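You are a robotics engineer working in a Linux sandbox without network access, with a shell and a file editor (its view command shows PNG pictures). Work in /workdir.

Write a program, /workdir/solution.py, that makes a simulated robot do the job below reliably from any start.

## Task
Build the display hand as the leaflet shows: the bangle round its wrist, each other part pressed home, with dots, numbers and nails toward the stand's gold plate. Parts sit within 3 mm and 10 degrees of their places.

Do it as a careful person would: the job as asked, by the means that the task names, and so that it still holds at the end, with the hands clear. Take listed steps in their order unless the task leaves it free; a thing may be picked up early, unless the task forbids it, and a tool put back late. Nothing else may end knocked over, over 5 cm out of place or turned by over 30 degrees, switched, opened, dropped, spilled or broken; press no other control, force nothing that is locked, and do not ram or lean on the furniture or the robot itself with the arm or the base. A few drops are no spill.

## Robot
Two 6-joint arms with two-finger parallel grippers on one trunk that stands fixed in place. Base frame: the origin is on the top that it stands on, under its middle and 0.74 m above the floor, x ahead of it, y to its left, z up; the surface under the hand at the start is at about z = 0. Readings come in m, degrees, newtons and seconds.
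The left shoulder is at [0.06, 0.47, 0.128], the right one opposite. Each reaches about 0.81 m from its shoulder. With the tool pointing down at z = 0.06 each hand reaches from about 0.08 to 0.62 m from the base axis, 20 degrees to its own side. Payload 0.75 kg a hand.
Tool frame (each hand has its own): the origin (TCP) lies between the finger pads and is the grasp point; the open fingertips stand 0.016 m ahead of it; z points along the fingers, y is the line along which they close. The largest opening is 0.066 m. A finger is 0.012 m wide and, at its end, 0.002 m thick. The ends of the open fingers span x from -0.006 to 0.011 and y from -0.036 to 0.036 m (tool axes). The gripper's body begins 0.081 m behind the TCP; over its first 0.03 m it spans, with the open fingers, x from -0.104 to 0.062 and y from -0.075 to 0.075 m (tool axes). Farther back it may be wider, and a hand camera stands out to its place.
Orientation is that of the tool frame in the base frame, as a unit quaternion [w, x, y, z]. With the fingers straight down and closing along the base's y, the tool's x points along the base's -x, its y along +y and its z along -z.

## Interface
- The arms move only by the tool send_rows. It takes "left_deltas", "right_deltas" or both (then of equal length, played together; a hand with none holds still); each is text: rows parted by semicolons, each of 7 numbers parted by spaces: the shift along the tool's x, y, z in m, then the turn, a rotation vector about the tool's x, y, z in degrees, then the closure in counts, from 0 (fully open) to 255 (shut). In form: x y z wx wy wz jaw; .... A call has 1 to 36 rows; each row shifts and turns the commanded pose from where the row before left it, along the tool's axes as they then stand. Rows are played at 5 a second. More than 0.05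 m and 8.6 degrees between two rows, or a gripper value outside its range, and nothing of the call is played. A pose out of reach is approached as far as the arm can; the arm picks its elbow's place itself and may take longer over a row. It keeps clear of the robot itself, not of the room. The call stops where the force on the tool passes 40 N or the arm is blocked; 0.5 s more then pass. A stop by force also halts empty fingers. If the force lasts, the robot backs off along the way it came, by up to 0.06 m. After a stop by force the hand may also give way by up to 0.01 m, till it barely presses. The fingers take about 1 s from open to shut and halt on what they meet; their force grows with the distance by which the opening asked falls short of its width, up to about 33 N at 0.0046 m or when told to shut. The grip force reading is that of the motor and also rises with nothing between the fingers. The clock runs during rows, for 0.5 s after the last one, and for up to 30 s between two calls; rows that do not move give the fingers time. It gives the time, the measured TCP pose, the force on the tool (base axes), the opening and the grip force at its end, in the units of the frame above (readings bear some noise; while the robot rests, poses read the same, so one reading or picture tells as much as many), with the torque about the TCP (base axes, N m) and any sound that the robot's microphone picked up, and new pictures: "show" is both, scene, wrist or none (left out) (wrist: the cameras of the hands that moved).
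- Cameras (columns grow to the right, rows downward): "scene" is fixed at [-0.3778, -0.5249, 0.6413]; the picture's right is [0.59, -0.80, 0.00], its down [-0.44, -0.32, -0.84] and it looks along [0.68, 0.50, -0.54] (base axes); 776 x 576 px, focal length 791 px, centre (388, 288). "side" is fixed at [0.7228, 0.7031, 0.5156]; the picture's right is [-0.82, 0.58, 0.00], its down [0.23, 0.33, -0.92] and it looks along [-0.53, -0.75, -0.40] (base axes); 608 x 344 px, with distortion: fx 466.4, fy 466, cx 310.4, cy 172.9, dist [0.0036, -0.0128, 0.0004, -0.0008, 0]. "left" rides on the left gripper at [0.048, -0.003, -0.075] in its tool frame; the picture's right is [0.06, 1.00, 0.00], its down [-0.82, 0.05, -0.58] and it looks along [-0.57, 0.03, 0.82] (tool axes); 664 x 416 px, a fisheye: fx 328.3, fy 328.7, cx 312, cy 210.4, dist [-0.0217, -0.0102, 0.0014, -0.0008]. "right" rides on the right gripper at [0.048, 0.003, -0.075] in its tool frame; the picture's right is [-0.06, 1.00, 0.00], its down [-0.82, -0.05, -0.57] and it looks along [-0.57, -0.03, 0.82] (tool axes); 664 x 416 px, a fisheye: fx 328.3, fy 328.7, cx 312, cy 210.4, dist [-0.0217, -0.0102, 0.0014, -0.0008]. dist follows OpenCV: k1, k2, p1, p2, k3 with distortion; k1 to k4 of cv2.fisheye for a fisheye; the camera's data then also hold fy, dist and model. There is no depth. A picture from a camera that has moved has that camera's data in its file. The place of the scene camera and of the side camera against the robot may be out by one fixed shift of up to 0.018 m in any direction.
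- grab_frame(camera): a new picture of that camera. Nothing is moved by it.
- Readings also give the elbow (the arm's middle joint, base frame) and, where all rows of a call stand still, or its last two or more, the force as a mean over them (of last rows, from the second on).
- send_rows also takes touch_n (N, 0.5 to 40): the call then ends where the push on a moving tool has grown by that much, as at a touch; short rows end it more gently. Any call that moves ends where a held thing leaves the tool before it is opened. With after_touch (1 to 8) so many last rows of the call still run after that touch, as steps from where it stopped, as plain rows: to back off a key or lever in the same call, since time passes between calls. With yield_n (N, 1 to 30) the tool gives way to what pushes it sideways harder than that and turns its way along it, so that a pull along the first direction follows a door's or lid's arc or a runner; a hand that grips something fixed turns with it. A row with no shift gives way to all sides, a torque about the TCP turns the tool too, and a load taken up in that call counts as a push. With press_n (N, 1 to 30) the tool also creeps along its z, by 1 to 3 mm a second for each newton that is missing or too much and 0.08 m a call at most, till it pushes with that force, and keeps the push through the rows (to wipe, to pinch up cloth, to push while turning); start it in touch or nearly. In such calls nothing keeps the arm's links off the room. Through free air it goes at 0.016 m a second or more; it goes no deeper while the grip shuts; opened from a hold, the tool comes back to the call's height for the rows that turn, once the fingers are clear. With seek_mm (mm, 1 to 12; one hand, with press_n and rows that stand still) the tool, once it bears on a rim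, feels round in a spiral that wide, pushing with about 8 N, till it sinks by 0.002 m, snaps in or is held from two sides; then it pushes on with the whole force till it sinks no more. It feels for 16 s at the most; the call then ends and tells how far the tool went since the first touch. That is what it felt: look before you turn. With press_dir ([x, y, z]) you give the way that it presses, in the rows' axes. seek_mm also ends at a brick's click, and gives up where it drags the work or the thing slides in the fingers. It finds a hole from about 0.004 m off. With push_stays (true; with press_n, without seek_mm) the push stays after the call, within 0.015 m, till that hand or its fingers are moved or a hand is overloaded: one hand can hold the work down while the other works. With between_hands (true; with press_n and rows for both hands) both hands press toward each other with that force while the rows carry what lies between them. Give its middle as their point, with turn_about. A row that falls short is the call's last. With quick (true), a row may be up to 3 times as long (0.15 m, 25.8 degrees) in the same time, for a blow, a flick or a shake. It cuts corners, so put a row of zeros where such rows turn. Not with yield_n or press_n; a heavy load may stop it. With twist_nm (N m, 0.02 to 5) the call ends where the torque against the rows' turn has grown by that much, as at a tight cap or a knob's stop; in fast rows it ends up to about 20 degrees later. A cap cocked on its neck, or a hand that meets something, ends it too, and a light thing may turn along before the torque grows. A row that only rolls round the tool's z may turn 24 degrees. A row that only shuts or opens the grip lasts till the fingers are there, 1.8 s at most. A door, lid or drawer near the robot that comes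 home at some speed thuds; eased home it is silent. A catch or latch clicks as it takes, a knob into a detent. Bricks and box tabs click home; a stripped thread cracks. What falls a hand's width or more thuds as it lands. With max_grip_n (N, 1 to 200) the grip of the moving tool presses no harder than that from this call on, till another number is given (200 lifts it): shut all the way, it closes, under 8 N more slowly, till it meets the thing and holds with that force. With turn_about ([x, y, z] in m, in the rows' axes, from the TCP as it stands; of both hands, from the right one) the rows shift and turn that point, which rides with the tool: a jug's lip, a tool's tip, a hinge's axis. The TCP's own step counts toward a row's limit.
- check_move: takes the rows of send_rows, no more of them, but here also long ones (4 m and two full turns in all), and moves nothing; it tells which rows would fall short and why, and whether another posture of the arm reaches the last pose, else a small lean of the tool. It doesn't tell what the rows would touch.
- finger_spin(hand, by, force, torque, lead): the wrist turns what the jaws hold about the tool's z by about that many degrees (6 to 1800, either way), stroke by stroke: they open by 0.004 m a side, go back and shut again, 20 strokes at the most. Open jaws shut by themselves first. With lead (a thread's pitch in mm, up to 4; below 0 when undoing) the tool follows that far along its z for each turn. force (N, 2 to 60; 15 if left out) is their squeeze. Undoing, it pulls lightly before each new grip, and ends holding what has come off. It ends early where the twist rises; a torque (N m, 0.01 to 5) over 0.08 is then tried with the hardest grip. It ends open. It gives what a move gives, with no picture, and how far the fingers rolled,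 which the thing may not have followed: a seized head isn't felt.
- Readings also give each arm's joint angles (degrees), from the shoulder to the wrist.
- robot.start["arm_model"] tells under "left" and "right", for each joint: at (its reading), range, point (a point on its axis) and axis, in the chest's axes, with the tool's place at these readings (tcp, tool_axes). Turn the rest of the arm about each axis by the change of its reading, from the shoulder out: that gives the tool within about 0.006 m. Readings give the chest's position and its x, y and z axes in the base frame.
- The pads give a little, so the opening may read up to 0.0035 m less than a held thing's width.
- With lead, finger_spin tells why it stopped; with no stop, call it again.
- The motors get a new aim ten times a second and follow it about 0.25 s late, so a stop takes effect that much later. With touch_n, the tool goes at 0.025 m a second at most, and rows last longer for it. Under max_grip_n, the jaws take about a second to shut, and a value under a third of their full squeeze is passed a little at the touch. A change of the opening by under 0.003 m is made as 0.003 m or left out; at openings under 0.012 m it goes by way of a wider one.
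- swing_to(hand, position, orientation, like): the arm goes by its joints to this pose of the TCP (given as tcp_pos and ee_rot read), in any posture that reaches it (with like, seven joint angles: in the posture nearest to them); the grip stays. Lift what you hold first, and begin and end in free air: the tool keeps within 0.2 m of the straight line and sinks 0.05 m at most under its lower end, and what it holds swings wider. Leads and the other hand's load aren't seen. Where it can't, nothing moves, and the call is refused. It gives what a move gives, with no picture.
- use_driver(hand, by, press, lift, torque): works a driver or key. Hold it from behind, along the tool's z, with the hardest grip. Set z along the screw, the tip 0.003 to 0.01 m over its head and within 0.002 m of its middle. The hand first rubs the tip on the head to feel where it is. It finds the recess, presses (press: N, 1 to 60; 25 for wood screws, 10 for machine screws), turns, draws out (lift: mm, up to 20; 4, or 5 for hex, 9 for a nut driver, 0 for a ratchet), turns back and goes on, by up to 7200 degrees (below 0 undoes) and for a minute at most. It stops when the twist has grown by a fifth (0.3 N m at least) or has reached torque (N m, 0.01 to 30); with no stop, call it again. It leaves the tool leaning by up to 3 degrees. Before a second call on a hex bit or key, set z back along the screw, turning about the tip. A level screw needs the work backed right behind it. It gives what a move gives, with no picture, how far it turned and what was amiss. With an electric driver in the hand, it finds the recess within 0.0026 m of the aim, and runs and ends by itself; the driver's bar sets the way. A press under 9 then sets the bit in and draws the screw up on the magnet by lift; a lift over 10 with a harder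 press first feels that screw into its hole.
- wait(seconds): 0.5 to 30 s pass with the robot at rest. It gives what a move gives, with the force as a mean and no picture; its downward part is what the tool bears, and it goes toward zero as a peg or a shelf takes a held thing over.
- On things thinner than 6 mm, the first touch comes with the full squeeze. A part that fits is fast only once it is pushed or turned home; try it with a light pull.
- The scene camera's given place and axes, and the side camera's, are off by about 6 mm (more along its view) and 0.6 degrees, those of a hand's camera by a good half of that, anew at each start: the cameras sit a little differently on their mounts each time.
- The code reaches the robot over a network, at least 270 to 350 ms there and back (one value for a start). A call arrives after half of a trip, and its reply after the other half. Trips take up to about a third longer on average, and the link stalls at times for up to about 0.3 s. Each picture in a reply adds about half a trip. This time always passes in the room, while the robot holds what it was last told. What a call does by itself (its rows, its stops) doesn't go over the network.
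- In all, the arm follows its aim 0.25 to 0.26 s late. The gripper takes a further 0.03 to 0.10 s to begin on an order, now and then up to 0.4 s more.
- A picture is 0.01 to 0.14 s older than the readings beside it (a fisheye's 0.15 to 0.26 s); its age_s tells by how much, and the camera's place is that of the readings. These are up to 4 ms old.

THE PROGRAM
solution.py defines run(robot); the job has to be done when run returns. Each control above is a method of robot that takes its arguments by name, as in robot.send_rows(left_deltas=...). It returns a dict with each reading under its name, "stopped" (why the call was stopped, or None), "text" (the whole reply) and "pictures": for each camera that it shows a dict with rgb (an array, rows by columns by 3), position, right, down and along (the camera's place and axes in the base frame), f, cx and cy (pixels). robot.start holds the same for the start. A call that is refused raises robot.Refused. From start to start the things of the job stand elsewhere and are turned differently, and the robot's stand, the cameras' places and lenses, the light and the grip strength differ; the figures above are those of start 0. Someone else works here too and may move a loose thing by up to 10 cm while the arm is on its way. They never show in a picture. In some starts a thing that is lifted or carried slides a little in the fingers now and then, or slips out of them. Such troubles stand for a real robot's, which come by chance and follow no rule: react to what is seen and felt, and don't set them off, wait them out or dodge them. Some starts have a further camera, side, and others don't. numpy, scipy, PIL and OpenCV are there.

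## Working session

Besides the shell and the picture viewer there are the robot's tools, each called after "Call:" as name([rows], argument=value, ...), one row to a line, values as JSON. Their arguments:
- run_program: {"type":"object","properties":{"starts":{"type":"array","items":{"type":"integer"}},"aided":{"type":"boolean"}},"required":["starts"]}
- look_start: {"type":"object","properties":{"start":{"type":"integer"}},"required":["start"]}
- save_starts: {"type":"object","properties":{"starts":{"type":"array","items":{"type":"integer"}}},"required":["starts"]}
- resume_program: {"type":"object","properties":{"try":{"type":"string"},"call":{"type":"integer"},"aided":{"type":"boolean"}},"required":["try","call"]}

Start 0 reads:
time: 0.0
left_tcp_pos: [0.3955, 0.4706, 0.2426]
left_ee_rot: [-0.008, 0.0, 1.0, -0.001]
left_wrist_force: [0.2, -0.7, 1.0]
left_torque: [0.01, 0.04, -0.04]
left_width: 0.0659
left_finger_force: 0.0
left_joint angles: [-0.1, -3.9, 0.0, 91.8, 0.1, 93.0, -0.2]
left_elbow: [0.099, 0.47, 0.431]
right_tcp_pos: [0.2921, -0.3598, 0.2464]
right_ee_rot: [-0.005, -0.001, 1.0, -0.004]
right_wrist_force: [-0.2, 0.2, 0.4]
right_torque: [0.0, 0.01, 0.0]
right_width: 0.0659
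right_finger_force: 0.0
right_joint angles: [25.4, -18.8, 0.0, 105.9, -0.1, 93.6, 25.3]
right_elbow: [0.0237, -0.4869, 0.431]
chest position: [-0.0002, -0.0, 0.1281]
chest axes: [[1.0, 0.0004, 0.0], [-0.0004, 1.0, 0.0], [0.0, 0.0, 1.0]]
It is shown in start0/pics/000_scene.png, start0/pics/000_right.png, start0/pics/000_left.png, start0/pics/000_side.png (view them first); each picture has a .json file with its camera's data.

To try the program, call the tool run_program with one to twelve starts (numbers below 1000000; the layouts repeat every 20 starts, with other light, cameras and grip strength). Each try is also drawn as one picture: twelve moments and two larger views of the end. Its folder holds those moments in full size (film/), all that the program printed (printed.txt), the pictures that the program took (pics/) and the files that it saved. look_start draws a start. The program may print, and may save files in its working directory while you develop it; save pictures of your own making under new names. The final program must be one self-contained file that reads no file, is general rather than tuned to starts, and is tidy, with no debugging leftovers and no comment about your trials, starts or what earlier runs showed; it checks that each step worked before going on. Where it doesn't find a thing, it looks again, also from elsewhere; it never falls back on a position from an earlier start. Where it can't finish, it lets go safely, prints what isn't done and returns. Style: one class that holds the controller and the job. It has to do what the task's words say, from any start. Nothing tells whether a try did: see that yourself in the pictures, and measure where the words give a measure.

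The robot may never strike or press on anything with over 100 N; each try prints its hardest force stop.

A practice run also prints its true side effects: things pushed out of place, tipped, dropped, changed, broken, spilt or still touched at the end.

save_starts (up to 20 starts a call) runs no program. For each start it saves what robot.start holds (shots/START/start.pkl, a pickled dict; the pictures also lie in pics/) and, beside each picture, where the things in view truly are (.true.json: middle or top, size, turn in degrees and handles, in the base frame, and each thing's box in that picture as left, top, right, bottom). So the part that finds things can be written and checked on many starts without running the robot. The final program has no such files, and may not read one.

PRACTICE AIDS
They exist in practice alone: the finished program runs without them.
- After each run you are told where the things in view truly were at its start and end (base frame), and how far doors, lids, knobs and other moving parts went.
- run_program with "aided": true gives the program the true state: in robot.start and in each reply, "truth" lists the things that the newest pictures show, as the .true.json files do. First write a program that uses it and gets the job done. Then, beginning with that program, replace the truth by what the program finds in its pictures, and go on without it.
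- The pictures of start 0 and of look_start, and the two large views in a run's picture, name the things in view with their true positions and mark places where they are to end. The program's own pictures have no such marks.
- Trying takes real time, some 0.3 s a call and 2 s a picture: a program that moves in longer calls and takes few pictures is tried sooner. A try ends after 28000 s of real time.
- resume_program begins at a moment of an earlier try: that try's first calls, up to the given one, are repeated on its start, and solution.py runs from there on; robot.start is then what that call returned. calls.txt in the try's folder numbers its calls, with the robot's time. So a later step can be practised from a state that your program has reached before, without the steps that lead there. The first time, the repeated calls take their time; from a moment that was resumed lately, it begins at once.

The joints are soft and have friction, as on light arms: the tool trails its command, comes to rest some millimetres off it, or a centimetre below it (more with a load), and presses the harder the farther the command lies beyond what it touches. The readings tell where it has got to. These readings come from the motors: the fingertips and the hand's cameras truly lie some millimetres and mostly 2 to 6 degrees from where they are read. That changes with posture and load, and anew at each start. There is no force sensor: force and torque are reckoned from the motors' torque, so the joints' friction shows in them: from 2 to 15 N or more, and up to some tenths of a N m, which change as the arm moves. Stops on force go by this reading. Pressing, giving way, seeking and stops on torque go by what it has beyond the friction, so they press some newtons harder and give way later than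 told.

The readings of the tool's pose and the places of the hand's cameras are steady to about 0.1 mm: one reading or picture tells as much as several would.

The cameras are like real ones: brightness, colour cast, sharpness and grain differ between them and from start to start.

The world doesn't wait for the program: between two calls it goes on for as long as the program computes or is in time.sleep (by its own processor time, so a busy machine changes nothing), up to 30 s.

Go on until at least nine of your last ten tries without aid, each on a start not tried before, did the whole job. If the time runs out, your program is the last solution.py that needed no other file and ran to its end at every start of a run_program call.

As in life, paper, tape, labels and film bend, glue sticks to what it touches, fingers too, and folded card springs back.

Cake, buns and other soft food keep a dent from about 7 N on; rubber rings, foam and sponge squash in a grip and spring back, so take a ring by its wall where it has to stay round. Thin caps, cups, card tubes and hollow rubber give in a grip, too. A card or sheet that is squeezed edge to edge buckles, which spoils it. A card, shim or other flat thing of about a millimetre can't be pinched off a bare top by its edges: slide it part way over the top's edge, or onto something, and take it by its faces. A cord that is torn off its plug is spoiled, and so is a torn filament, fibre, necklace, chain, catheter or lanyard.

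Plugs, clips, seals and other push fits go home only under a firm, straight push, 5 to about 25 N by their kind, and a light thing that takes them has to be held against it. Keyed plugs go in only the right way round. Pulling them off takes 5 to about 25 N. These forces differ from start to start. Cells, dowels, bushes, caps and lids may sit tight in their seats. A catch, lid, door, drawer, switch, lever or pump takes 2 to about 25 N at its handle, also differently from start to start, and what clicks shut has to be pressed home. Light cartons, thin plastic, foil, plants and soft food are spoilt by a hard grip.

```bash
cd /workdir && ls -laR . | head -50 && cat start0/pics/*.json; nproc; free -g; python3 -c "import cv2, scipy, numpy; print(cv2.__version__, scipy.__version__, numpy.__version__)"; pip list 2>/dev/null
```

```text
.:
total 16
drwxr-xr-x  4 agent agent 4096 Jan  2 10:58 .
drwxr-xr-x 22 root  root  4096 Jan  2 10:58 ..
drwxr-xr-x  2 agent agent 4096 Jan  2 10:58 pics
drwxr-xr-x  3 agent agent 4096 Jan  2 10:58 start0

./pics:
total 8
drwxr-xr-x 2 agent agent 4096 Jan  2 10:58 .
drwxr-xr-x 4 agent agent 4096 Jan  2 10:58 ..

./start0:
total 12
drwxr-xr-x 3 agent agent 4096 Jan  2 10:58 .
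drwxr-xr-x 4 agent agent 4096 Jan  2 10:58 ..
drwxr-xr-x 2 agent agent 4096 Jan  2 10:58 pics

./start0/pics:
total 1776
drwxr-xr-x 2 agent agent   4096 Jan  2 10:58 .
drwxr-xr-x 3 agent agent   4096 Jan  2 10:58 ..
-rw-r--r-- 1 agent agent    275 Jan  1  1970 000_left.json
-rw-r--r-- 1 agent agent 416660 Jan  1  1970 000_left.png
-rw-r--r-- 1 agent agent    279 Jan  1  1970 000_right.json
-rw-r--r-- 1 agent agent 396133 Jan  1  1970 000_right.png
-rw-r--r-- 1 agent agent    199 Jan  1  1970 000_scene.json
-rw-r--r-- 1 agent agent 654938 Jan  1  1970 000_scene.png
-rw-r--r-- 1 agent agent    277 Jan  1  1970 000_side.json
-rw-r--r-- 1 agent agent 320973 Jan  1  1970 000_side.png
{"position": [0.3498, 0.4695, 0.3176], "right": [-0.0597, 0.9982, 0.0001], "down": [0.826, 0.0493, 0.5616], "along": [0.5605, 0.0335, -0.8275], "f": 328.3, "cx": 312.0, "cy": 210.4, "fy": 328.7, "dist": [-0.0217, -0.0102, 0.0014, -0.0008], "model": "fisheye", "age_s": 0.168}{"position": [0.2453, -0.3563, 0.3225], "right": [0.0581, 0.9983, -0.0073], "down": [0.8233, -0.0438, 0.5659], "along": [0.5646, -0.0389, -0.8244], "f": 328.3, "cx": 312.0, "cy": 210.4, "fy": 328.7, "dist": [-0.0217, -0.0102, 0.0014, -0.0008], "model": "fisheye", "age_s": 0.191}{"position": [-0.3778, -0.5249, 0.6413], "right": [0.594, -0.8045, 0.0], "down": [-0.4366, -0.3224, -0.8399], "along": [0.6757, 0.4989, -0.5427], "f": 791.3, "cx": 388.0, "cy": 288.0, "age_s": 0.066}{"position": [0.7228, 0.7031, 0.5156], "right": [-0.8171, 0.5765, 0.0], "down": [0.2306, 0.3269, -0.9165], "along": [-0.5283, -0.7489, -0.4001], "f": 466.4, "cx": 310.4, "cy": 172.9, "fy": 466.0, "dist": [0.0036, -0.0128, 0.0004, -0.0008, 0], "model": "radial", "age_s": 0.092}2
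               total        used        free      shared  buff/cache   available
Mem:               3           0           3           0           0           3
Swap:              0           0           0
4.12.0 1.16.1 2.3.5
```

View /workdir/start0/pics/000_scene.png

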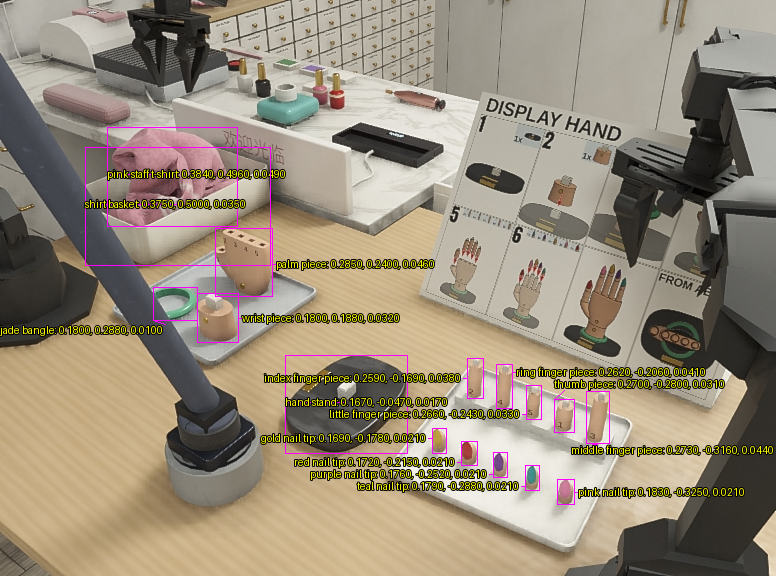

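View /workdir/start0/pics/000_right.png

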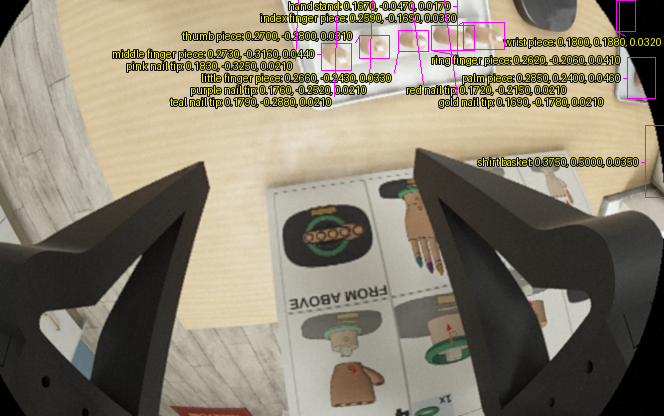

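View /workdir/start0/pics/000_left.png

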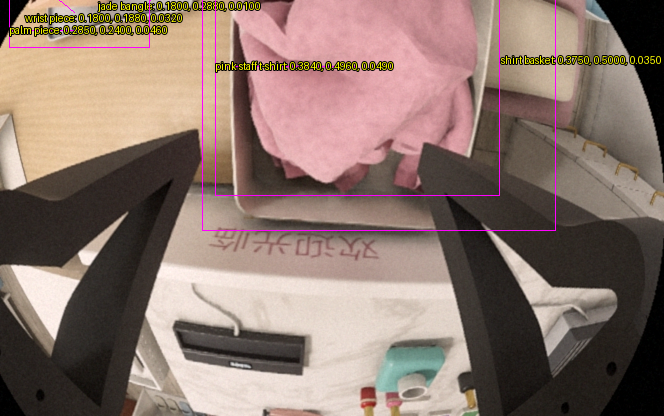

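View /workdir/start0/pics/000_side.png

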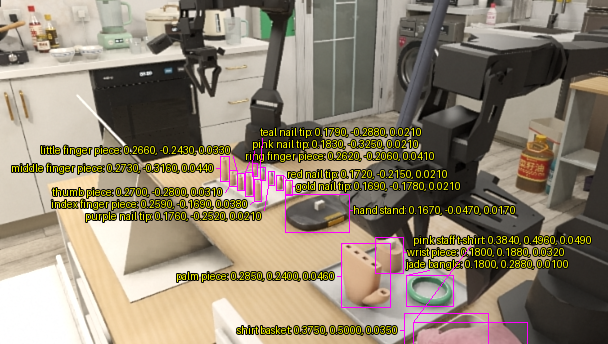

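Call:
save_starts(starts=[0,1,2,3,4,5,6,7,8,9,10,11,12,13,14,15,16,17,18,19])

```text
shots/0: start.pkl, pics/000_scene.true.json, pics/000_right.true.json, pics/000_left.true.json, pics/000_side.true.json
shots/1: start.pkl, pics/000_scene.true.json, pics/000_right.true.json, pics/000_left.true.json, pics/000_side.true.json
shots/2: start.pkl, pics/000_scene.true.json, pics/000_right.true.json, pics/000_left.true.json, pics/000_side.true.json
shots/3: start.pkl, pics/000_scene.true.json, pics/000_right.true.json, pics/000_left.true.json, pics/000_side.true.json
shots/4: start.pkl, pics/000_scene.true.json, pics/000_right.true.json, pics/000_left.true.json, pics/000_side.true.json
shots/5: start.pkl, pics/000_scene.true.json, pics/000_right.true.json, pics/000_left.true.json, pics/000_side.true.json
shots/6: start.pkl, pics/000_scene.true.json, pics/000_right.true.json, pics/000_left.true.json, pics/000_side.true.json
shots/7: start.pkl, pics/000_scene.true.json, pics/000_right.true.json, pics/000_left.true.json, pics/000_side.true.json
shots/8: start.pkl, pics/000_scene.true.json, pics/000_right.true.json, pics/000_left.true.json, pics/000_side.true.json
shots/9: start.pkl, pics/000_scene.true.json, pics/000_right.true.json, pics/000_left.true.json, pics/000_side.true.json
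shots/10: start.pkl, pics/000_scene.true.json, pics/000_right.true.json, pics/000_left.true.json, pics/000_side.true.json
shots/11: start.pkl, pics/000_scene.true.json, pics/000_right.true.json, pics/000_left.true.json, pics/000_side.true.json
shots/12: start.pkl, pics/000_scene.true.json, pics/000_right.true.json, pics/000_left.true.json, pics/000_side.true.json
shots/13: start.pkl, pics/000_scene.true.json, pics/000_right.true.json, pics/000_left.true.json, pics/000_side.true.json
shots/14: start.pkl, pics/000_scene.true.json, pics/000_right.true.json, pics/000_left.true.json, pics/000_side.true.json
shots/15: start.pkl, pics/000_scene.true.json, pics/000_right.true.json, pics/000_left.true.json, pics/000_side.true.json
shots/16: start.pkl, pics/000_scene.true.json, pics/000_right.true.json, pics/000_left.true.json, pics/000_side.true.json
shots/17: start.pkl, pics/000_scene.true.json, pics/000_right.true.json, pics/000_left.true.json, pics/000_side.true.json
shots/18: start.pkl, pics/000_scene.true.json, pics/000_right.true.json, pics/000_left.true.json, pics/000_side.true.json
shots/19: start.pkl, pics/000_scene.true.json, pics/000_right.true.json, pics/000_left.true.json, pics/000_side.true.json
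```

```bash
cd /workdir && ls shots/0 shots/0/pics && cat shots/0/pics/000_scene.true.json && python3 -c "
import pickle
s=pickle.load(open('shots/0/start.pkl','rb'))
for k,v in s.items():
    if k=='pictures':
        for c,p in v.items(): print(c,{a:(b if a!='rgb' else b.shape) for a,b in p.items()})
    else: print(k,':',v)
"
```

```text
shots/0:
pics
start.pkl

shots/0/pics:
000_left.json
000_left.png
000_left.true.json
000_right.json
000_right.png
000_right.true.json
000_scene.json
000_scene.png
000_scene.true.json
000_side.json
000_side.png
000_side.true.json
{"time_s": 0.0, "things": [{"name": "hand stand", "centre": [0.167, -0.047, 0.017], "size": [0.157, 0.114, 0.034], "yaw": -178.0, "tilt": 0, "foot_top_z": [0.0, 0.034], "box": [285, 355, 407, 453]}, {"name": "jade bangle", "centre": [0.18, 0.288, 0.01], "size": [0.076, 0.076, 0.012], "yaw": -90.0, "tilt": 0, "foot_top_z": [0.004, 0.016], "box": [153, 287, 197, 320]}, {"name": "wrist piece", "centre": [0.18, 0.188, 0.032], "size": [0.055, 0.041, 0.056], "yaw": -90.0, "tilt": 0, "foot_top_z": [0.004, 0.06], "box": [197, 293, 238, 342]}, {"name": "palm piece", "centre": [0.285, 0.24, 0.046], "size": [0.108, 0.037, 0.084], "yaw": -90.0, "tilt": 0, "foot_top_z": [0.004, 0.088], "box": [215, 228, 272, 296]}, {"name": "thumb piece", "centre": [0.27, -0.28, 0.031], "size": [0.02, 0.02, 0.049], "yaw": -84.0, "tilt": 0, "foot_top_z": [0.006, 0.055], "box": [554, 399, 574, 432]}, {"name": "index finger piece", "centre": [0.259, -0.169, 0.038], "size": [0.017, 0.017, 0.063], "yaw": -84.0, "tilt": 0, "foot_top_z": [0.006, 0.069], "box": [467, 358, 483, 398]}, {"name": "middle finger piece", "centre": [0.273, -0.316, 0.044], "size": [0.018, 0.018, 0.076], "yaw": -84.0, "tilt": 0, "foot_top_z": [0.006, 0.082], "box": [586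, 391, 609, 443]}, {"name": "ring finger piece", "centre": [0.262, -0.206, 0.041], "size": [0.016, 0.016, 0.069], "yaw": -84.0, "tilt": 0, "foot_top_z": [0.006, 0.075], "box": [496, 364, 512, 408]}, {"name": "little finger piece", "centre": [0.266, -0.243, 0.033], "size": [0.015, 0.015, 0.053], "yaw": -84.0, "tilt": 0, "foot_top_z": [0.006, 0.059], "box": [526, 385, 541, 419]}, {"name": "red nail tip", "centre": [0.172, -0.215, 0.021], "size": [0.017, 0.019, 0.034], "yaw": -84.0, "tilt": 0, "foot_top_z": [0.004, 0.038], "box": [461, 441, 477, 465]}, {"name": "pink nail tip", "centre": [0.183, -0.325, 0.021], "size": [0.015, 0.016, 0.034], "yaw": -84.0, "tilt": 0, "foot_top_z": [0.004, 0.038], "box": [557, 479, 574, 504]}, {"name": "gold nail tip", "centre": [0.169, -0.178, 0.021], "size": [0.016, 0.017, 0.034], "yaw": -84.0, "tilt": 0, "foot_top_z": [0.004, 0.038], "box": [432, 428, 446, 453]}, {"name": "purple nail tip", "centre": [0.176, -0.252, 0.021], "size": [0.015, 0.016, 0.034], "yaw": -84.0, "tilt": 0, "foot_top_z": [0.004, 0.038], "box": [493, 452, 507, 477]}, {"name": "teal nail tip", "centre": [0.179, -0.288, 0.021], "size": [0.013, 0.015, 0.034], "yaw": -84.0, "tilt": 0, "foot_top_z": [0.004, 0.038], "box": [525, 465, 539, 490]}, {"name": "pink staff t-shirt", "centre": [0.384, 0.496, 0.049], "corners": [[0.286, 0.59, 0.006], [0.312, 0.414, 0.065], [0.491, 0.427, 0.006], [0.497, 0.579, 0.037]], "top_z": 0.159, "own_corners": [[0.508, 0.501, 0.013], [0.372, 0.499, 0.005], [0.485, 0.571, 0.005], [0.458, 0.434, 0.005]], "lies_open": 0.12, "neck": [0.247, 0.526, 0.006], "box": [107, 127, 237, 226]}, {"name": "shirt basket", "centre": [0.375, 0.5, 0.035], "size": [0.2, 0.285, 0.07], "yaw": -90.0, "tilt": 0, "foot_top_z": [0.0, 0.07], "box": [85, 147, 270, 265]}]}stopped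 : None
text : time: 0.0
left_tcp_pos: [0.3955, 0.4706, 0.2426]
left_ee_rot: [-0.008, 0.0, 1.0, -0.001]
left_wrist_force: [0.2, -0.7, 1.0]
left_torque: [0.01, 0.04, -0.04]
left_width: 0.0659
left_finger_force: 0.0
left_joint angles: [-0.1, -3.9, 0.0, 91.8, 0.1, 93.0, -0.2]
left_elbow: [0.099, 0.47, 0.431]
right_tcp_pos: [0.2921, -0.3598, 0.2464]
right_ee_rot: [-0.005, -0.001, 1.0, -0.004]
right_wrist_force: [-0.2, 0.2, 0.4]
right_torque: [0.0, 0.01, 0.0]
right_width: 0.0659
right_finger_force: 0.0
right_joint angles: [25.4, -18.8, 0.0, 105.9, -0.1, 93.6, 25.3]
right_elbow: [0.0237, -0.4869, 0.431]
chest position: [-0.0002, -0.0, 0.1281]
chest axes: [[1.0, 0.0004, 0.0], [-0.0004, 1.0, 0.0], [0.0, 0.0, 1.0]]
time : 0.0
left_tcp_pos : [0.3955, 0.4706, 0.2426]
left_ee_rot : [-0.008, 0.0, 1.0, -0.001]
left_wrist_force : [0.2, -0.7, 1.0]
left_torque : [0.01, 0.04, -0.04]
left_width : 0.0659
left_finger_force : 0.0
left_joint angles : [-0.1, -3.9, 0.0, 91.8, 0.1, 93.0, -0.2]
left_elbow : [0.099, 0.47, 0.431]
right_tcp_pos : [0.2921, -0.3598, 0.2464]
right_ee_rot : [-0.005, -0.001, 1.0, -0.004]
right_wrist_force : [-0.2, 0.2, 0.4]
right_torque : [0.0, 0.01, 0.0]
right_width : 0.0659
right_finger_force : 0.0
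right_joint angles : [25.4, -18.8, 0.0, 105.9, -0.1, 93.6, 25.3]
right_elbow : [0.0237, -0.4869, 0.431]
chest position : [-0.0002, -0.0, 0.1281]
chest axes : [[1.0, 0.0004, 0.0], [-0.0004, 1.0, 0.0], [0.0, 0.0, 1.0]]
scene {'position': array([-0.3778, -0.5249,  0.6413]), 'right': array([ 0.594 , -0.8045,  0.    ]), 'down': array([-0.4366, -0.3224, -0.8399]), 'along': array([ 0.6757,  0.4989, -0.5427]), 'f': 791.3, 'cx': 388.0, 'cy': 288.0, 'age_s': 0.066, 'rgb': (576, 776, 3)}
right {'position': array([ 0.2453, -0.3563,  0.3225]), 'right': array([ 0.0581,  0.9983, -0.0073]), 'down': array([ 0.8233, -0.0438,  0.5659]), 'along': array([ 0.5646, -0.0389, -0.8244]), 'f': 328.3, 'cx': 312.0, 'cy': 210.4, 'fy': 328.7, 'dist': array([-0.0217, -0.0102,  0.0014, -0.0008]), 'model': 'fisheye', 'age_s': 0.191, 'rgb': (416, 664, 3)}
left {'position': array([0.3498, 0.4695, 0.3176]), 'right': array([-5.970e-02,  9.982e-01,  1.000e-04]), 'down': array([0.826 , 0.0493, 0.5616]), 'along': array([ 0.5605,  0.0335, -0.8275]), 'f': 328.3, 'cx': 312.0, 'cy': 210.4, 'fy': 328.7, 'dist': array([-0.0217, -0.0102,  0.0014, -0.0008]), 'model': 'fisheye', 'age_s': 0.168, 'rgb': (416, 664, 3)}
side {'position': array([0.7228, 0.7031, 0.5156]), 'right': array([-0.8171,  0.5765,  0.    ]), 'down': array([ 0.2306,  0.3269, -0.9165]), 'along': array([-0.5283, -0.7489, -0.4001]), 'f': 466.4, 'cx': 310.4, 'cy': 172.9, 'fy': 466.0, 'dist': array([ 0.0036, -0.0128,  0.0004, -0.0008,  0.    ]), 'model': 'radial', 'age_s': 0.092, 'rgb': (344, 608, 3)}
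arm_model : {'left': {'at': [-0.14, -3.88, 0.01, 91.8, 0.07, 93.03, -0.22], 'range': [[-175.0, 175.0], [-104.0, 70.0], [0.0, 0.0], [2.0, 178.0], [-175.0, 175.0], [-105.0, 126.0], [-175.0, 175.0]], 'point': [[0.06, 0.47, -0.048], [0.06, 0.47, 0.0], [0.06, 0.47, 0.0], [0.0991, 0.4701, 0.3034], [0.299, 0.4706, 0.3107], [0.3989, 0.4708, 0.3143], [0.3972, 0.4707, 0.2096]], 'axis': [[0.0, 0.0, -1.0], [-0.0024, 1.0, 0.0], [0.0, 0.0, 0.0], [-0.0024, 1.0, 0.0], [-0.9993, -0.0024, -0.0365], [-0.0023, 1.0, -0.0012], [0.0164, 0.0013, 0.9999]], 'slides': [False, False, False, False, False, False, False], 'tcp': [0.3957, 0.4706, 0.1146], 'tool_axes': [[-0.9999, 0.0008, 0.0156], [0.0008, 1.0, -0.0013], [-0.0156, -0.0013, -0.9999]]}, 'right': {'at': [25.44, -18.78, 0.0, 105.91, -0.08, 93.63, 25.34], 'range': [[-175.0, 175.0], [-104.0, 70.0], [0.0, 0.0], [2.0, 178.0], [-175.0, 175.0], [-105.0, 126.0], [-175.0, 175.0]], 'point': [[0.06, -0.47, -0.048], [0.06, -0.47, 0.0], [0.06, -0.47, 0.0], [0.0237, -0.4873, 0.3032], [0.2041, -0.4015, 0.3132], [0.2943, -0.3586, 0.3182], [0.2931, -0.3593, 0.2135]], 'axis': [[0.0, 0.0, 1.0], [-0.4296, 0.903, 0.0], [0.0, 0.0, 0.0], [-0.4296, 0.903, 0.0], [0.9019, 0.429, 0.05], [-0.4295, 0.9031, -0.0014], [-0.0114, -0.007, -0.9999]], 'slides': [False, False, False, False, False, False, False], 'tcp': [0.2921, -0.36, 0.1185], 'tool_axes': [[-0.9999, -0.0009, 0.0106], [-0.001, 1.0, -0.007], [-0.0106, -0.007, -0.9999]]}}
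```

View /workdir/shots/0/pics/000_scene.png

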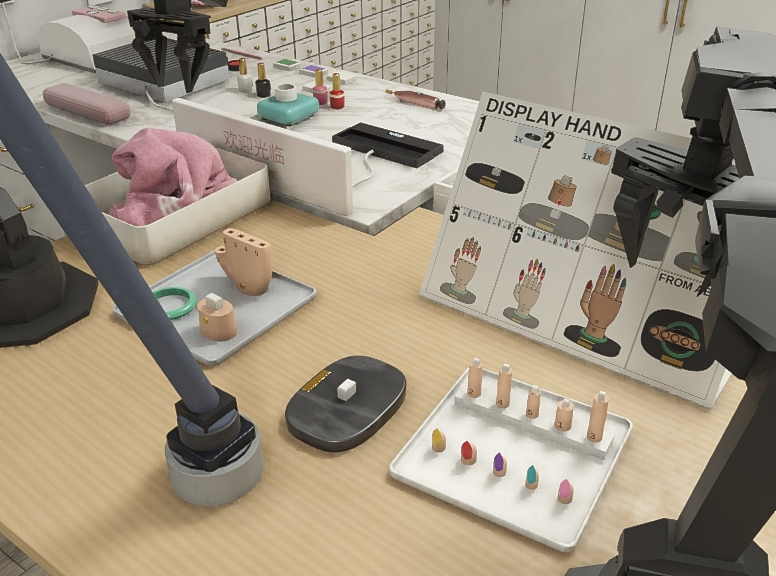

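```bash
cd /workdir && python3 -c "
import json,pickle
for s in range(20):
    t=json.load(open(f'shots/{s}/pics/000_scene.true.json'))
    st=pickle.load(open(f'shots/{s}/start.pkl','rb'))
    print('== ',s, 'L',st['left_tcp_pos'],'R',st['right_tcp_pos'], st['chest position'], st['pictures']['scene']['position'], st['pictures']['scene']['f'], list(st['pictures']))
    for x in t['things']:
        print('   ',x['name'],x['centre'],x.get('size'),x.get('yaw'),x.get('foot_top_z'))
" > /tmp/all.txt; head -150 /tmp/all.txt
```

```text
==  0 L [0.3955, 0.4706, 0.2426] R [0.2921, -0.3598, 0.2464] [-0.0002, -0.0, 0.1281] [-0.3778 -0.5249  0.6413] 791.3 ['scene', 'right', 'left', 'side']
    hand stand [0.167, -0.047, 0.017] [0.157, 0.114, 0.034] -178.0 [0.0, 0.034]
    jade bangle [0.18, 0.288, 0.01] [0.076, 0.076, 0.012] -90.0 [0.004, 0.016]
    wrist piece [0.18, 0.188, 0.032] [0.055, 0.041, 0.056] -90.0 [0.004, 0.06]
    palm piece [0.285, 0.24, 0.046] [0.108, 0.037, 0.084] -90.0 [0.004, 0.088]
    thumb piece [0.27, -0.28, 0.031] [0.02, 0.02, 0.049] -84.0 [0.006, 0.055]
    index finger piece [0.259, -0.169, 0.038] [0.017, 0.017, 0.063] -84.0 [0.006, 0.069]
    middle finger piece [0.273, -0.316, 0.044] [0.018, 0.018, 0.076] -84.0 [0.006, 0.082]
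    ring finger piece [0.262, -0.206, 0.041] [0.016, 0.016, 0.069] -84.0 [0.006, 0.075]
    little finger piece [0.266, -0.243, 0.033] [0.015, 0.015, 0.053] -84.0 [0.006, 0.059]
    red nail tip [0.172, -0.215, 0.021] [0.017, 0.019, 0.034] -84.0 [0.004, 0.038]
    pink nail tip [0.183, -0.325, 0.021] [0.015, 0.016, 0.034] -84.0 [0.004, 0.038]
    gold nail tip [0.169, -0.178, 0.021] [0.016, 0.017, 0.034] -84.0 [0.004, 0.038]
    purple nail tip [0.176, -0.252, 0.021] [0.015, 0.016, 0.034] -84.0 [0.004, 0.038]
    teal nail tip [0.179, -0.288, 0.021] [0.013, 0.015, 0.034] -84.0 [0.004, 0.038]
    pink staff t-shirt [0.384, 0.496, 0.049] None None None
    shirt basket [0.375, 0.5, 0.035] [0.2, 0.285, 0.07] -90.0 [0.0, 0.07]
==  1 L [0.3491, 0.0473, 0.214] R [0.3097, -0.2803, 0.3072] [-0.0002, 0.0, 0.1281] [ 0.1665 -0.7411  0.5875] 760.2 ['scene', 'right', 'left', 'side']
    hand stand [0.264, -0.015, 0.017] [0.157, 0.114, 0.034] -160.0 [0.0, 0.034]
    jade bangle [0.22, 0.286, 0.01] [0.076, 0.076, 0.012] -80.0 [0.004, 0.016]
    wrist piece [0.236, 0.187, 0.032] [0.055, 0.041, 0.056] -80.0 [0.004, 0.06]
    palm piece [0.331, 0.256, 0.046] [0.108, 0.037, 0.084] -80.0 [0.004, 0.088]
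    thumb piece [0.336, -0.267, 0.031] [0.02, 0.02, 0.049] -77.0 [0.006, 0.055]
    index finger piece [0.312, -0.158, 0.038] [0.017, 0.017, 0.063] -77.0 [0.006, 0.069]
    middle finger piece [0.344, -0.303, 0.044] [0.018, 0.018, 0.076] -77.0 [0.006, 0.082]
    ring finger piece [0.32, -0.195, 0.041] [0.016, 0.016, 0.069] -77.0 [0.006, 0.075]
    little finger piece [0.328, -0.231, 0.033] [0.015, 0.015, 0.053] -77.0 [0.006, 0.059]
    red nail tip [0.232, -0.214, 0.021] [0.017, 0.019, 0.034] -77.0 [0.004, 0.038]
    pink nail tip [0.256, -0.323, 0.021] [0.015, 0.016, 0.034] -77.0 [0.004, 0.038]
    gold nail tip [0.224, -0.178, 0.021] [0.016, 0.017, 0.034] -77.0 [0.004, 0.038]
    purple nail tip [0.24, -0.25, 0.021] [0.015, 0.016, 0.034] -77.0 [0.004, 0.038]
    teal nail tip [0.248, -0.287, 0.021] [0.013, 0.015, 0.034] -77.0 [0.004, 0.038]
    grey hand part tray [0.272, 0.246, 0.006] [0.21, 0.21, 0.012] -80.0 [0.0, 0.012]
    white finger tray [0.279, -0.242, 0.009] [0.21, 0.21, 0.017] -77.0 [0.0, 0.017]
==  2 L [0.288, -0.003, 0.2138] R [0.2717, -0.2267, 0.3232] [-0.0001, 0.0001, 0.128] [-0.3398  0.6049  0.612 ] 791.3 ['scene', 'right', 'left', 'side']
    hand stand [0.151, 0.002, 0.017] [0.157, 0.114, 0.034] -5.0 [0.0, 0.034]
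    jade bangle [0.19, 0.317, 0.01] [0.076, 0.076, 0.012] -96.0 [0.004, 0.016]
    wrist piece [0.179, 0.218, 0.032] [0.055, 0.041, 0.056] -96.0 [0.004, 0.06]
    palm piece [0.289, 0.258, 0.046] [0.108, 0.037, 0.084] -96.0 [0.004, 0.088]
    thumb piece [0.283, -0.275, 0.031] [0.02, 0.02, 0.049] -87.0 [0.006, 0.055]
    index finger piece [0.278, -0.164, 0.038] [0.017, 0.017, 0.063] -87.0 [0.006, 0.069]
    middle finger piece [0.285, -0.312, 0.044] [0.018, 0.018, 0.076] -87.0 [0.006, 0.082]
    ring finger piece [0.28, -0.201, 0.041] [0.016, 0.016, 0.069] -87.0 [0.006, 0.075]
    little finger piece [0.282, -0.238, 0.033] [0.015, 0.015, 0.053] -87.0 [0.006, 0.059]
    red nail tip [0.189, -0.205, 0.021] [0.017, 0.019, 0.034] -87.0 [0.004, 0.038]
    pink nail tip [0.195, -0.316, 0.021] [0.015, 0.016, 0.034] -87.0 [0.004, 0.038]
    gold nail tip [0.188, -0.168, 0.021] [0.016, 0.017, 0.034] -87.0 [0.004, 0.038]
    purple nail tip [0.191, -0.242, 0.021] [0.015, 0.016, 0.034] -87.0 [0.004, 0.038]
    teal nail tip [0.193, -0.279, 0.021] [0.013, 0.015, 0.034] -87.0 [0.004, 0.038]
    display hand leaflet [0.485, -0.222, 0.133] [0.42, 0.193, 0.265] -87.0 [0.0, 0.265]
    white finger tray [0.232, -0.24, 0.009] [0.21, 0.21, 0.017] -87.0 [0.0, 0.017]
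==  3 L [0.3496, 0.0417, 0.2138] R [0.3996, -0.3824, 0.2599] [-0.0001, 0.0002, 0.1279] [-0.2282 -0.494   0.7067] 781.8 ['scene', 'right', 'left', 'side']
    hand stand [0.206, -0.018, 0.017] [0.157, 0.114, 0.034] 3.0 [0.0, 0.034]
    jade bangle [0.213, 0.292, 0.01] [0.076, 0.076, 0.012] -86.0 [0.004, 0.016]
    wrist piece [0.22, 0.193, 0.032] [0.055, 0.041, 0.056] -86.0 [0.004, 0.06]
    palm piece [0.321, 0.251, 0.046] [0.108, 0.037, 0.084] -86.0 [0.004, 0.088]
    thumb piece [0.324, -0.287, 0.031] [0.02, 0.02, 0.049] -91.0 [0.006, 0.055]
    index finger piece [0.325, -0.176, 0.038] [0.017, 0.017, 0.063] -91.0 [0.006, 0.069]
    middle finger piece [0.324, -0.324, 0.044] [0.018, 0.018, 0.076] -91.0 [0.006, 0.082]
    ring finger piece [0.325, -0.213, 0.041] [0.016, 0.016, 0.069] -91.0 [0.006, 0.075]
    little finger piece [0.324, -0.25, 0.033] [0.015, 0.015, 0.053] -91.0 [0.006, 0.059]
    red nail tip [0.234, -0.213, 0.021] [0.017, 0.019, 0.034] -91.0 [0.004, 0.038]
    pink nail tip [0.233, -0.324, 0.021] [0.015, 0.016, 0.034] -91.0 [0.004, 0.038]
    gold nail tip [0.234, -0.176, 0.021] [0.016, 0.017, 0.034] -91.0 [0.004, 0.038]
    purple nail tip [0.234, -0.25, 0.021] [0.015, 0.016, 0.034] -91.0 [0.004, 0.038]
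    teal nail tip [0.233, -0.287, 0.021] [0.013, 0.015, 0.034] -91.0 [0.004, 0.038]
    white finger tray [0.274, -0.25, 0.009] [0.21, 0.21, 0.017] -91.0 [0.0, 0.017]
    grey hand part tray [0.261, 0.248, 0.006] [0.21, 0.21, 0.012] -86.0 [0.0, 0.012]
==  4 L [0.335, 0.1077, 0.2141] R [0.3599, -0.2108, 0.2156] [0.0, 0.0002, 0.128] [0.8643 0.1854 0.8149] 699.2 ['scene', 'right', 'left', 'side']
    hand stand [0.285, 0.019, 0.017] [0.157, 0.114, 0.034] 87.0 [0.0, 0.034]
    jade bangle [0.28, 0.364, 0.01] [0.076, 0.076, 0.012] -86.0 [0.004, 0.016]
    wrist piece [0.288, 0.264, 0.032] [0.055, 0.041, 0.056] -86.0 [0.004, 0.06]
    palm piece [0.389, 0.324, 0.046] [0.108, 0.037, 0.084] -86.0 [0.004, 0.088]
    thumb piece [0.385, -0.242, 0.031] [0.02, 0.02, 0.049] -90.0 [0.006, 0.055]
    index finger piece [0.384, -0.131, 0.038] [0.017, 0.017, 0.063] -90.0 [0.006, 0.069]
    middle finger piece [0.385, -0.279, 0.044] [0.018, 0.018, 0.076] -90.0 [0.006, 0.082]
    ring finger piece [0.385, -0.168, 0.041] [0.016, 0.016, 0.069] -90.0 [0.006, 0.075]
    little finger piece [0.385, -0.205, 0.033] [0.015, 0.015, 0.053] -90.0 [0.006, 0.059]
    red nail tip [0.294, -0.168, 0.021] [0.017, 0.019, 0.034] -90.0 [0.004, 0.038]
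    pink nail tip [0.295, -0.279, 0.021] [0.015, 0.016, 0.034] -90.0 [0.004, 0.038]
    gold nail tip [0.294, -0.131, 0.021] [0.016, 0.017, 0.034] -90.0 [0.004, 0.038]
    purple nail tip [0.294, -0.205, 0.021] [0.015, 0.016, 0.034] -90.0 [0.004, 0.038]
    teal nail tip [0.295, -0.242, 0.021] [0.013, 0.015, 0.034] -90.0 [0.004, 0.038]
    white finger tray [0.335, -0.205, 0.009] [0.21, 0.21, 0.017] -90.0 [0.0, 0.017]
    display hand leaflet [0.594, -0.191, 0.133] [0.42, 0.193, 0.265] -92.0 [0.0, 0.265]
==  5 L [0.2881, 0.0076, 0.2132] R [0.2823, -0.2131, 0.3164] [0.0, -0.0001, 0.128] [-0.0184 -0.7221  1.0676] 791.3 ['scene', 'right', 'left', 'side']
    hand stand [0.255, -0.001, 0.017] [0.157, 0.114, 0.034] 79.0 [0.0, 0.034]
    jade bangle [0.265, 0.304, 0.01] [0.076, 0.076, 0.012] -86.0 [0.004, 0.016]
    wrist piece [0.272, 0.205, 0.032] [0.055, 0.041, 0.056] -86.0 [0.004, 0.06]
    palm piece [0.373, 0.264, 0.046] [0.108, 0.037, 0.084] -86.0 [0.004, 0.088]
    thumb piece [0.357, -0.291, 0.031] [0.02, 0.02, 0.049] -95.0 [0.006, 0.055]
    index finger piece [0.366, -0.18, 0.038] [0.017, 0.017, 0.063] -95.0 [0.006, 0.069]
    middle finger piece [0.354, -0.328, 0.044] [0.018, 0.018, 0.076] -95.0 [0.006, 0.082]
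    ring finger piece [0.363, -0.217, 0.041] [0.016, 0.016, 0.069] -95.0 [0.006, 0.075]
    little finger piece [0.36, -0.254, 0.033] [0.015, 0.015, 0.053] -95.0 [0.006, 0.059]
    red nail tip [0.272, -0.21, 0.021] [0.017, 0.019, 0.034] -95.0 [0.004, 0.038]
    pink nail tip [0.263, -0.32, 0.021] [0.015, 0.016, 0.034] -95.0 [0.004, 0.038]
    gold nail tip [0.275, -0.173, 0.021] [0.016, 0.017, 0.034] -95.0 [0.004, 0.038]
    purple nail tip [0.269, -0.247, 0.021] [0.015, 0.016, 0.034] -95.0 [0.004, 0.038]
    teal nail tip [0.266, -0.284, 0.021] [0.013, 0.015, 0.034] -95.0 [0.004, 0.038]
    white finger tray [0.31, -0.25, 0.009] [0.21, 0.21, 0.017] -95.0 [0.0, 0.017]
    grey hand part tray [0.313, 0.26, 0.006] [0.21, 0.21, 0.012] -86.0 [0.0, 0.012]
==  6 L [0.2885, 0.0101, 0.2137] R [0.303, -0.3253, 0.3234] [0.0, 0.0001, 0.128] [-0.4592  0.8955  1.3469] 791.3 ['scene', 'right', 'left', 'side']
    hand stand [0.272, -0.025, 0.017] [0.157, 0.114, 0.034] -83.0 [0.0, 0.034]
    jade bangle [0.227, 0.298, 0.01] [0.076, 0.076, 0.012] -99.0 [0.004, 0.016]
    wrist piece [0.212, 0.2, 0.032] [0.055, 0.041, 0.056] -99.0 [0.004, 0.06]
    palm piece [0.324, 0.235, 0.046] [0.108, 0.037, 0.084] -99.0 [0.004, 0.088]
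    thumb piece [0.328, -0.279, 0.031] [0.02, 0.02, 0.049] -79.0 [0.006, 0.055]
    index finger piece [0.306, -0.17, 0.038] [0.017, 0.017, 0.063] -79.0 [0.006, 0.069]
    middle finger piece [0.335, -0.315, 0.044] [0.018, 0.018, 0.076] -79.0 [0.006, 0.082]
    ring finger piece [0.313, -0.206, 0.041] [0.016, 0.016, 0.069] -79.0 [0.006, 0.075]
    little finger piece [0.32, -0.243, 0.033] [0.015, 0.015, 0.053] -79.0 [0.006, 0.059]
    red nail tip [0.224, -0.224, 0.021] [0.017, 0.019, 0.034] -79.0 [0.004, 0.038]
    pink nail tip [0.246, -0.333, 0.021] [0.015, 0.016, 0.034] -79.0 [0.004, 0.038]
    gold nail tip [0.217, -0.188, 0.021] [0.016, 0.017, 0.034] -79.0 [0.004, 0.038]
    purple nail tip [0.232, -0.261, 0.021] [0.015, 0.016, 0.034] -79.0 [0.004, 0.038]
    teal nail tip [0.239, -0.297, 0.021] [0.013, 0.015, 0.034] -79.0 [0.004, 0.038]
    grey hand part tray [0.264, 0.244, 0.006] [0.21, 0.21, 0.012] -99.0 [0.0, 0.012]
    white finger tray [0.271, -0.253, 0.009] [0.21, 0.21, 0.017] -79.0 [0.0, 0.017]
==  7 L [0.3506, 0.031, 0.2136] R [0.3449, -0.3359, 0.2617] [0.0001, -0.0, 0.1281] [-0.1533 -0.3845  0.8883] 712.8 ['scene', 'right', 'left', 'side']
    hand stand [0.233, 0.008, 0.017] [0.157, 0.114, 0.034] 66.0 [0.0, 0.034]
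    jade bangle [0.236, 0.312, 0.01] [0.076, 0.076, 0.012] -92.0 [0.004, 0.016]
    wrist piece [0.232, 0.212, 0.032] [0.055, 0.041, 0.056] -92.0 [0.004, 0.06]
    palm piece [0.339, 0.259, 0.046] [0.108, 0.037, 0.084] -92.0 [0.004, 0.088]
    thumb piece [0.328, -0.27, 0.031] [0.02, 0.02, 0.049] -77.0 [0.006, 0.055]
    index finger piece [0.303, -0.162, 0.038] [0.017, 0.017, 0.063] -77.0 [0.006, 0.069]
    middle finger piece [0.336, -0.306, 0.044] [0.018, 0.018, 0.076] -77.0 [0.006, 0.082]
    ring finger piece [0.311, -0.198, 0.041] [0.016, 0.016, 0.069] -77.0 [0.006, 0.075]
    little finger piece [0.319, -0.234, 0.033] [0.015, 0.015, 0.053] -77.0 [0.006, 0.059]
    red nail tip [0.223, -0.218, 0.021] [0.017, 0.019, 0.034] -77.0 [0.004, 0.038]
    pink nail tip [0.248, -0.326, 0.021] [0.015, 0.016, 0.034] -77.0 [0.004, 0.038]
    gold nail tip [0.214, -0.182, 0.021] [0.016, 0.017, 0.034] -77.0 [0.004, 0.038]
    purple nail tip [0.231, -0.254, 0.021] [0.015, 0.016, 0.034] -77.0 [0.004, 0.038]
    teal nail tip [0.24, -0.29, 0.021] [0.013, 0.015, 0.034] -77.0 [0.004, 0.038]
    white finger tray [0.271, -0.245, 0.009] [0.21, 0.21, 0.017] -77.0 [0.0, 0.017]
    display hand leaflet [0.539, -0.213, 0.133] [0.42, 0.193, 0.265] -90.0 [0.0, 0.265]
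==  8 L [0.3948, 0.4696, 0.2028] R [0.2686, -0.321, 0.3397] [0.0, -0.0001, 0.1279] [-0.2265  0.444   0.8767] 741.5 ['scene', 'right', 'left', 'side']
    hand stand [0.189, -0.05, 0.017] [0.157, 0.114, 0.034] -24.0 [0.0, 0.034]
    jade bangle [0.225, 0.244, 0.01] [0.076, 0.076, 0.012] -89.0 [0.004, 0.016]
    wrist piece [0.227, 0.144, 0.032] [0.055, 0.041, 0.056] -89.0 [0.004, 0.06]
    palm piece [0.331, 0.198, 0.046] [0.108, 0.037, 0.084] -89.0 [0.004, 0.088]
    thumb piece [0.311, -0.338, 0.031] [0.02, 0.02, 0.049] -85.0 [0.006, 0.055]
    index finger piece [0.3, -0.227, 0.038] [0.017, 0.017, 0.063] -85.0 [0.006, 0.069]
    middle finger piece [0.315, -0.374, 0.044] [0.018, 0.018, 0.076] -85.0 [0.006, 0.082]
    ring finger piece [0.304, -0.264, 0.041] [0.016, 0.016, 0.069] -85.0 [0.006, 0.075]
    little finger piece [0.308, -0.301, 0.033] [0.015, 0.015, 0.053] -85.0 [0.006, 0.059]
    red nail tip [0.214, -0.273, 0.021] [0.017, 0.019, 0.034] -85.0 [0.004, 0.038]
    pink nail tip [0.224, -0.383, 0.021] [0.015, 0.016, 0.034] -85.0 [0.004, 0.038]
    gold nail tip [0.21, -0.236, 0.021] [0.016, 0.017, 0.034] -85.0 [0.004, 0.038]
    purple nail tip [0.217, -0.309, 0.021] [0.015, 0.016, 0.034] -85.0 [0.004, 0.038]
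```

```bash
cd /workdir && mkdir -p v && python3 -c "
import cv2,numpy as np
for g in range(5):
    ims=[cv2.imread(f'shots/{s}/pics/000_scene.png') for s in range(g*4,g*4+4)]
    print([i.shape for i in ims])
    ims=[cv2.resize(i,(776,576)) for i in ims]
    cv2.imwrite(f'v/m{g}.png',np.vstack([np.hstack(ims[:2]),np.hstack(ims[2:])]))
"
```

```text
[(576, 776, 3), (576, 776, 3), (576, 776, 3), (576, 776, 3)]
[(576, 776, 3), (576, 776, 3), (576, 776, 3), (576, 776, 3)]
[(576, 776, 3), (576, 776, 3), (576, 776, 3), (576, 776, 3)]
[(576, 776, 3), (576, 776, 3), (576, 776, 3), (576, 776, 3)]
[(576, 776, 3), (576, 776, 3), (576, 776, 3), (576, 776, 3)]
```

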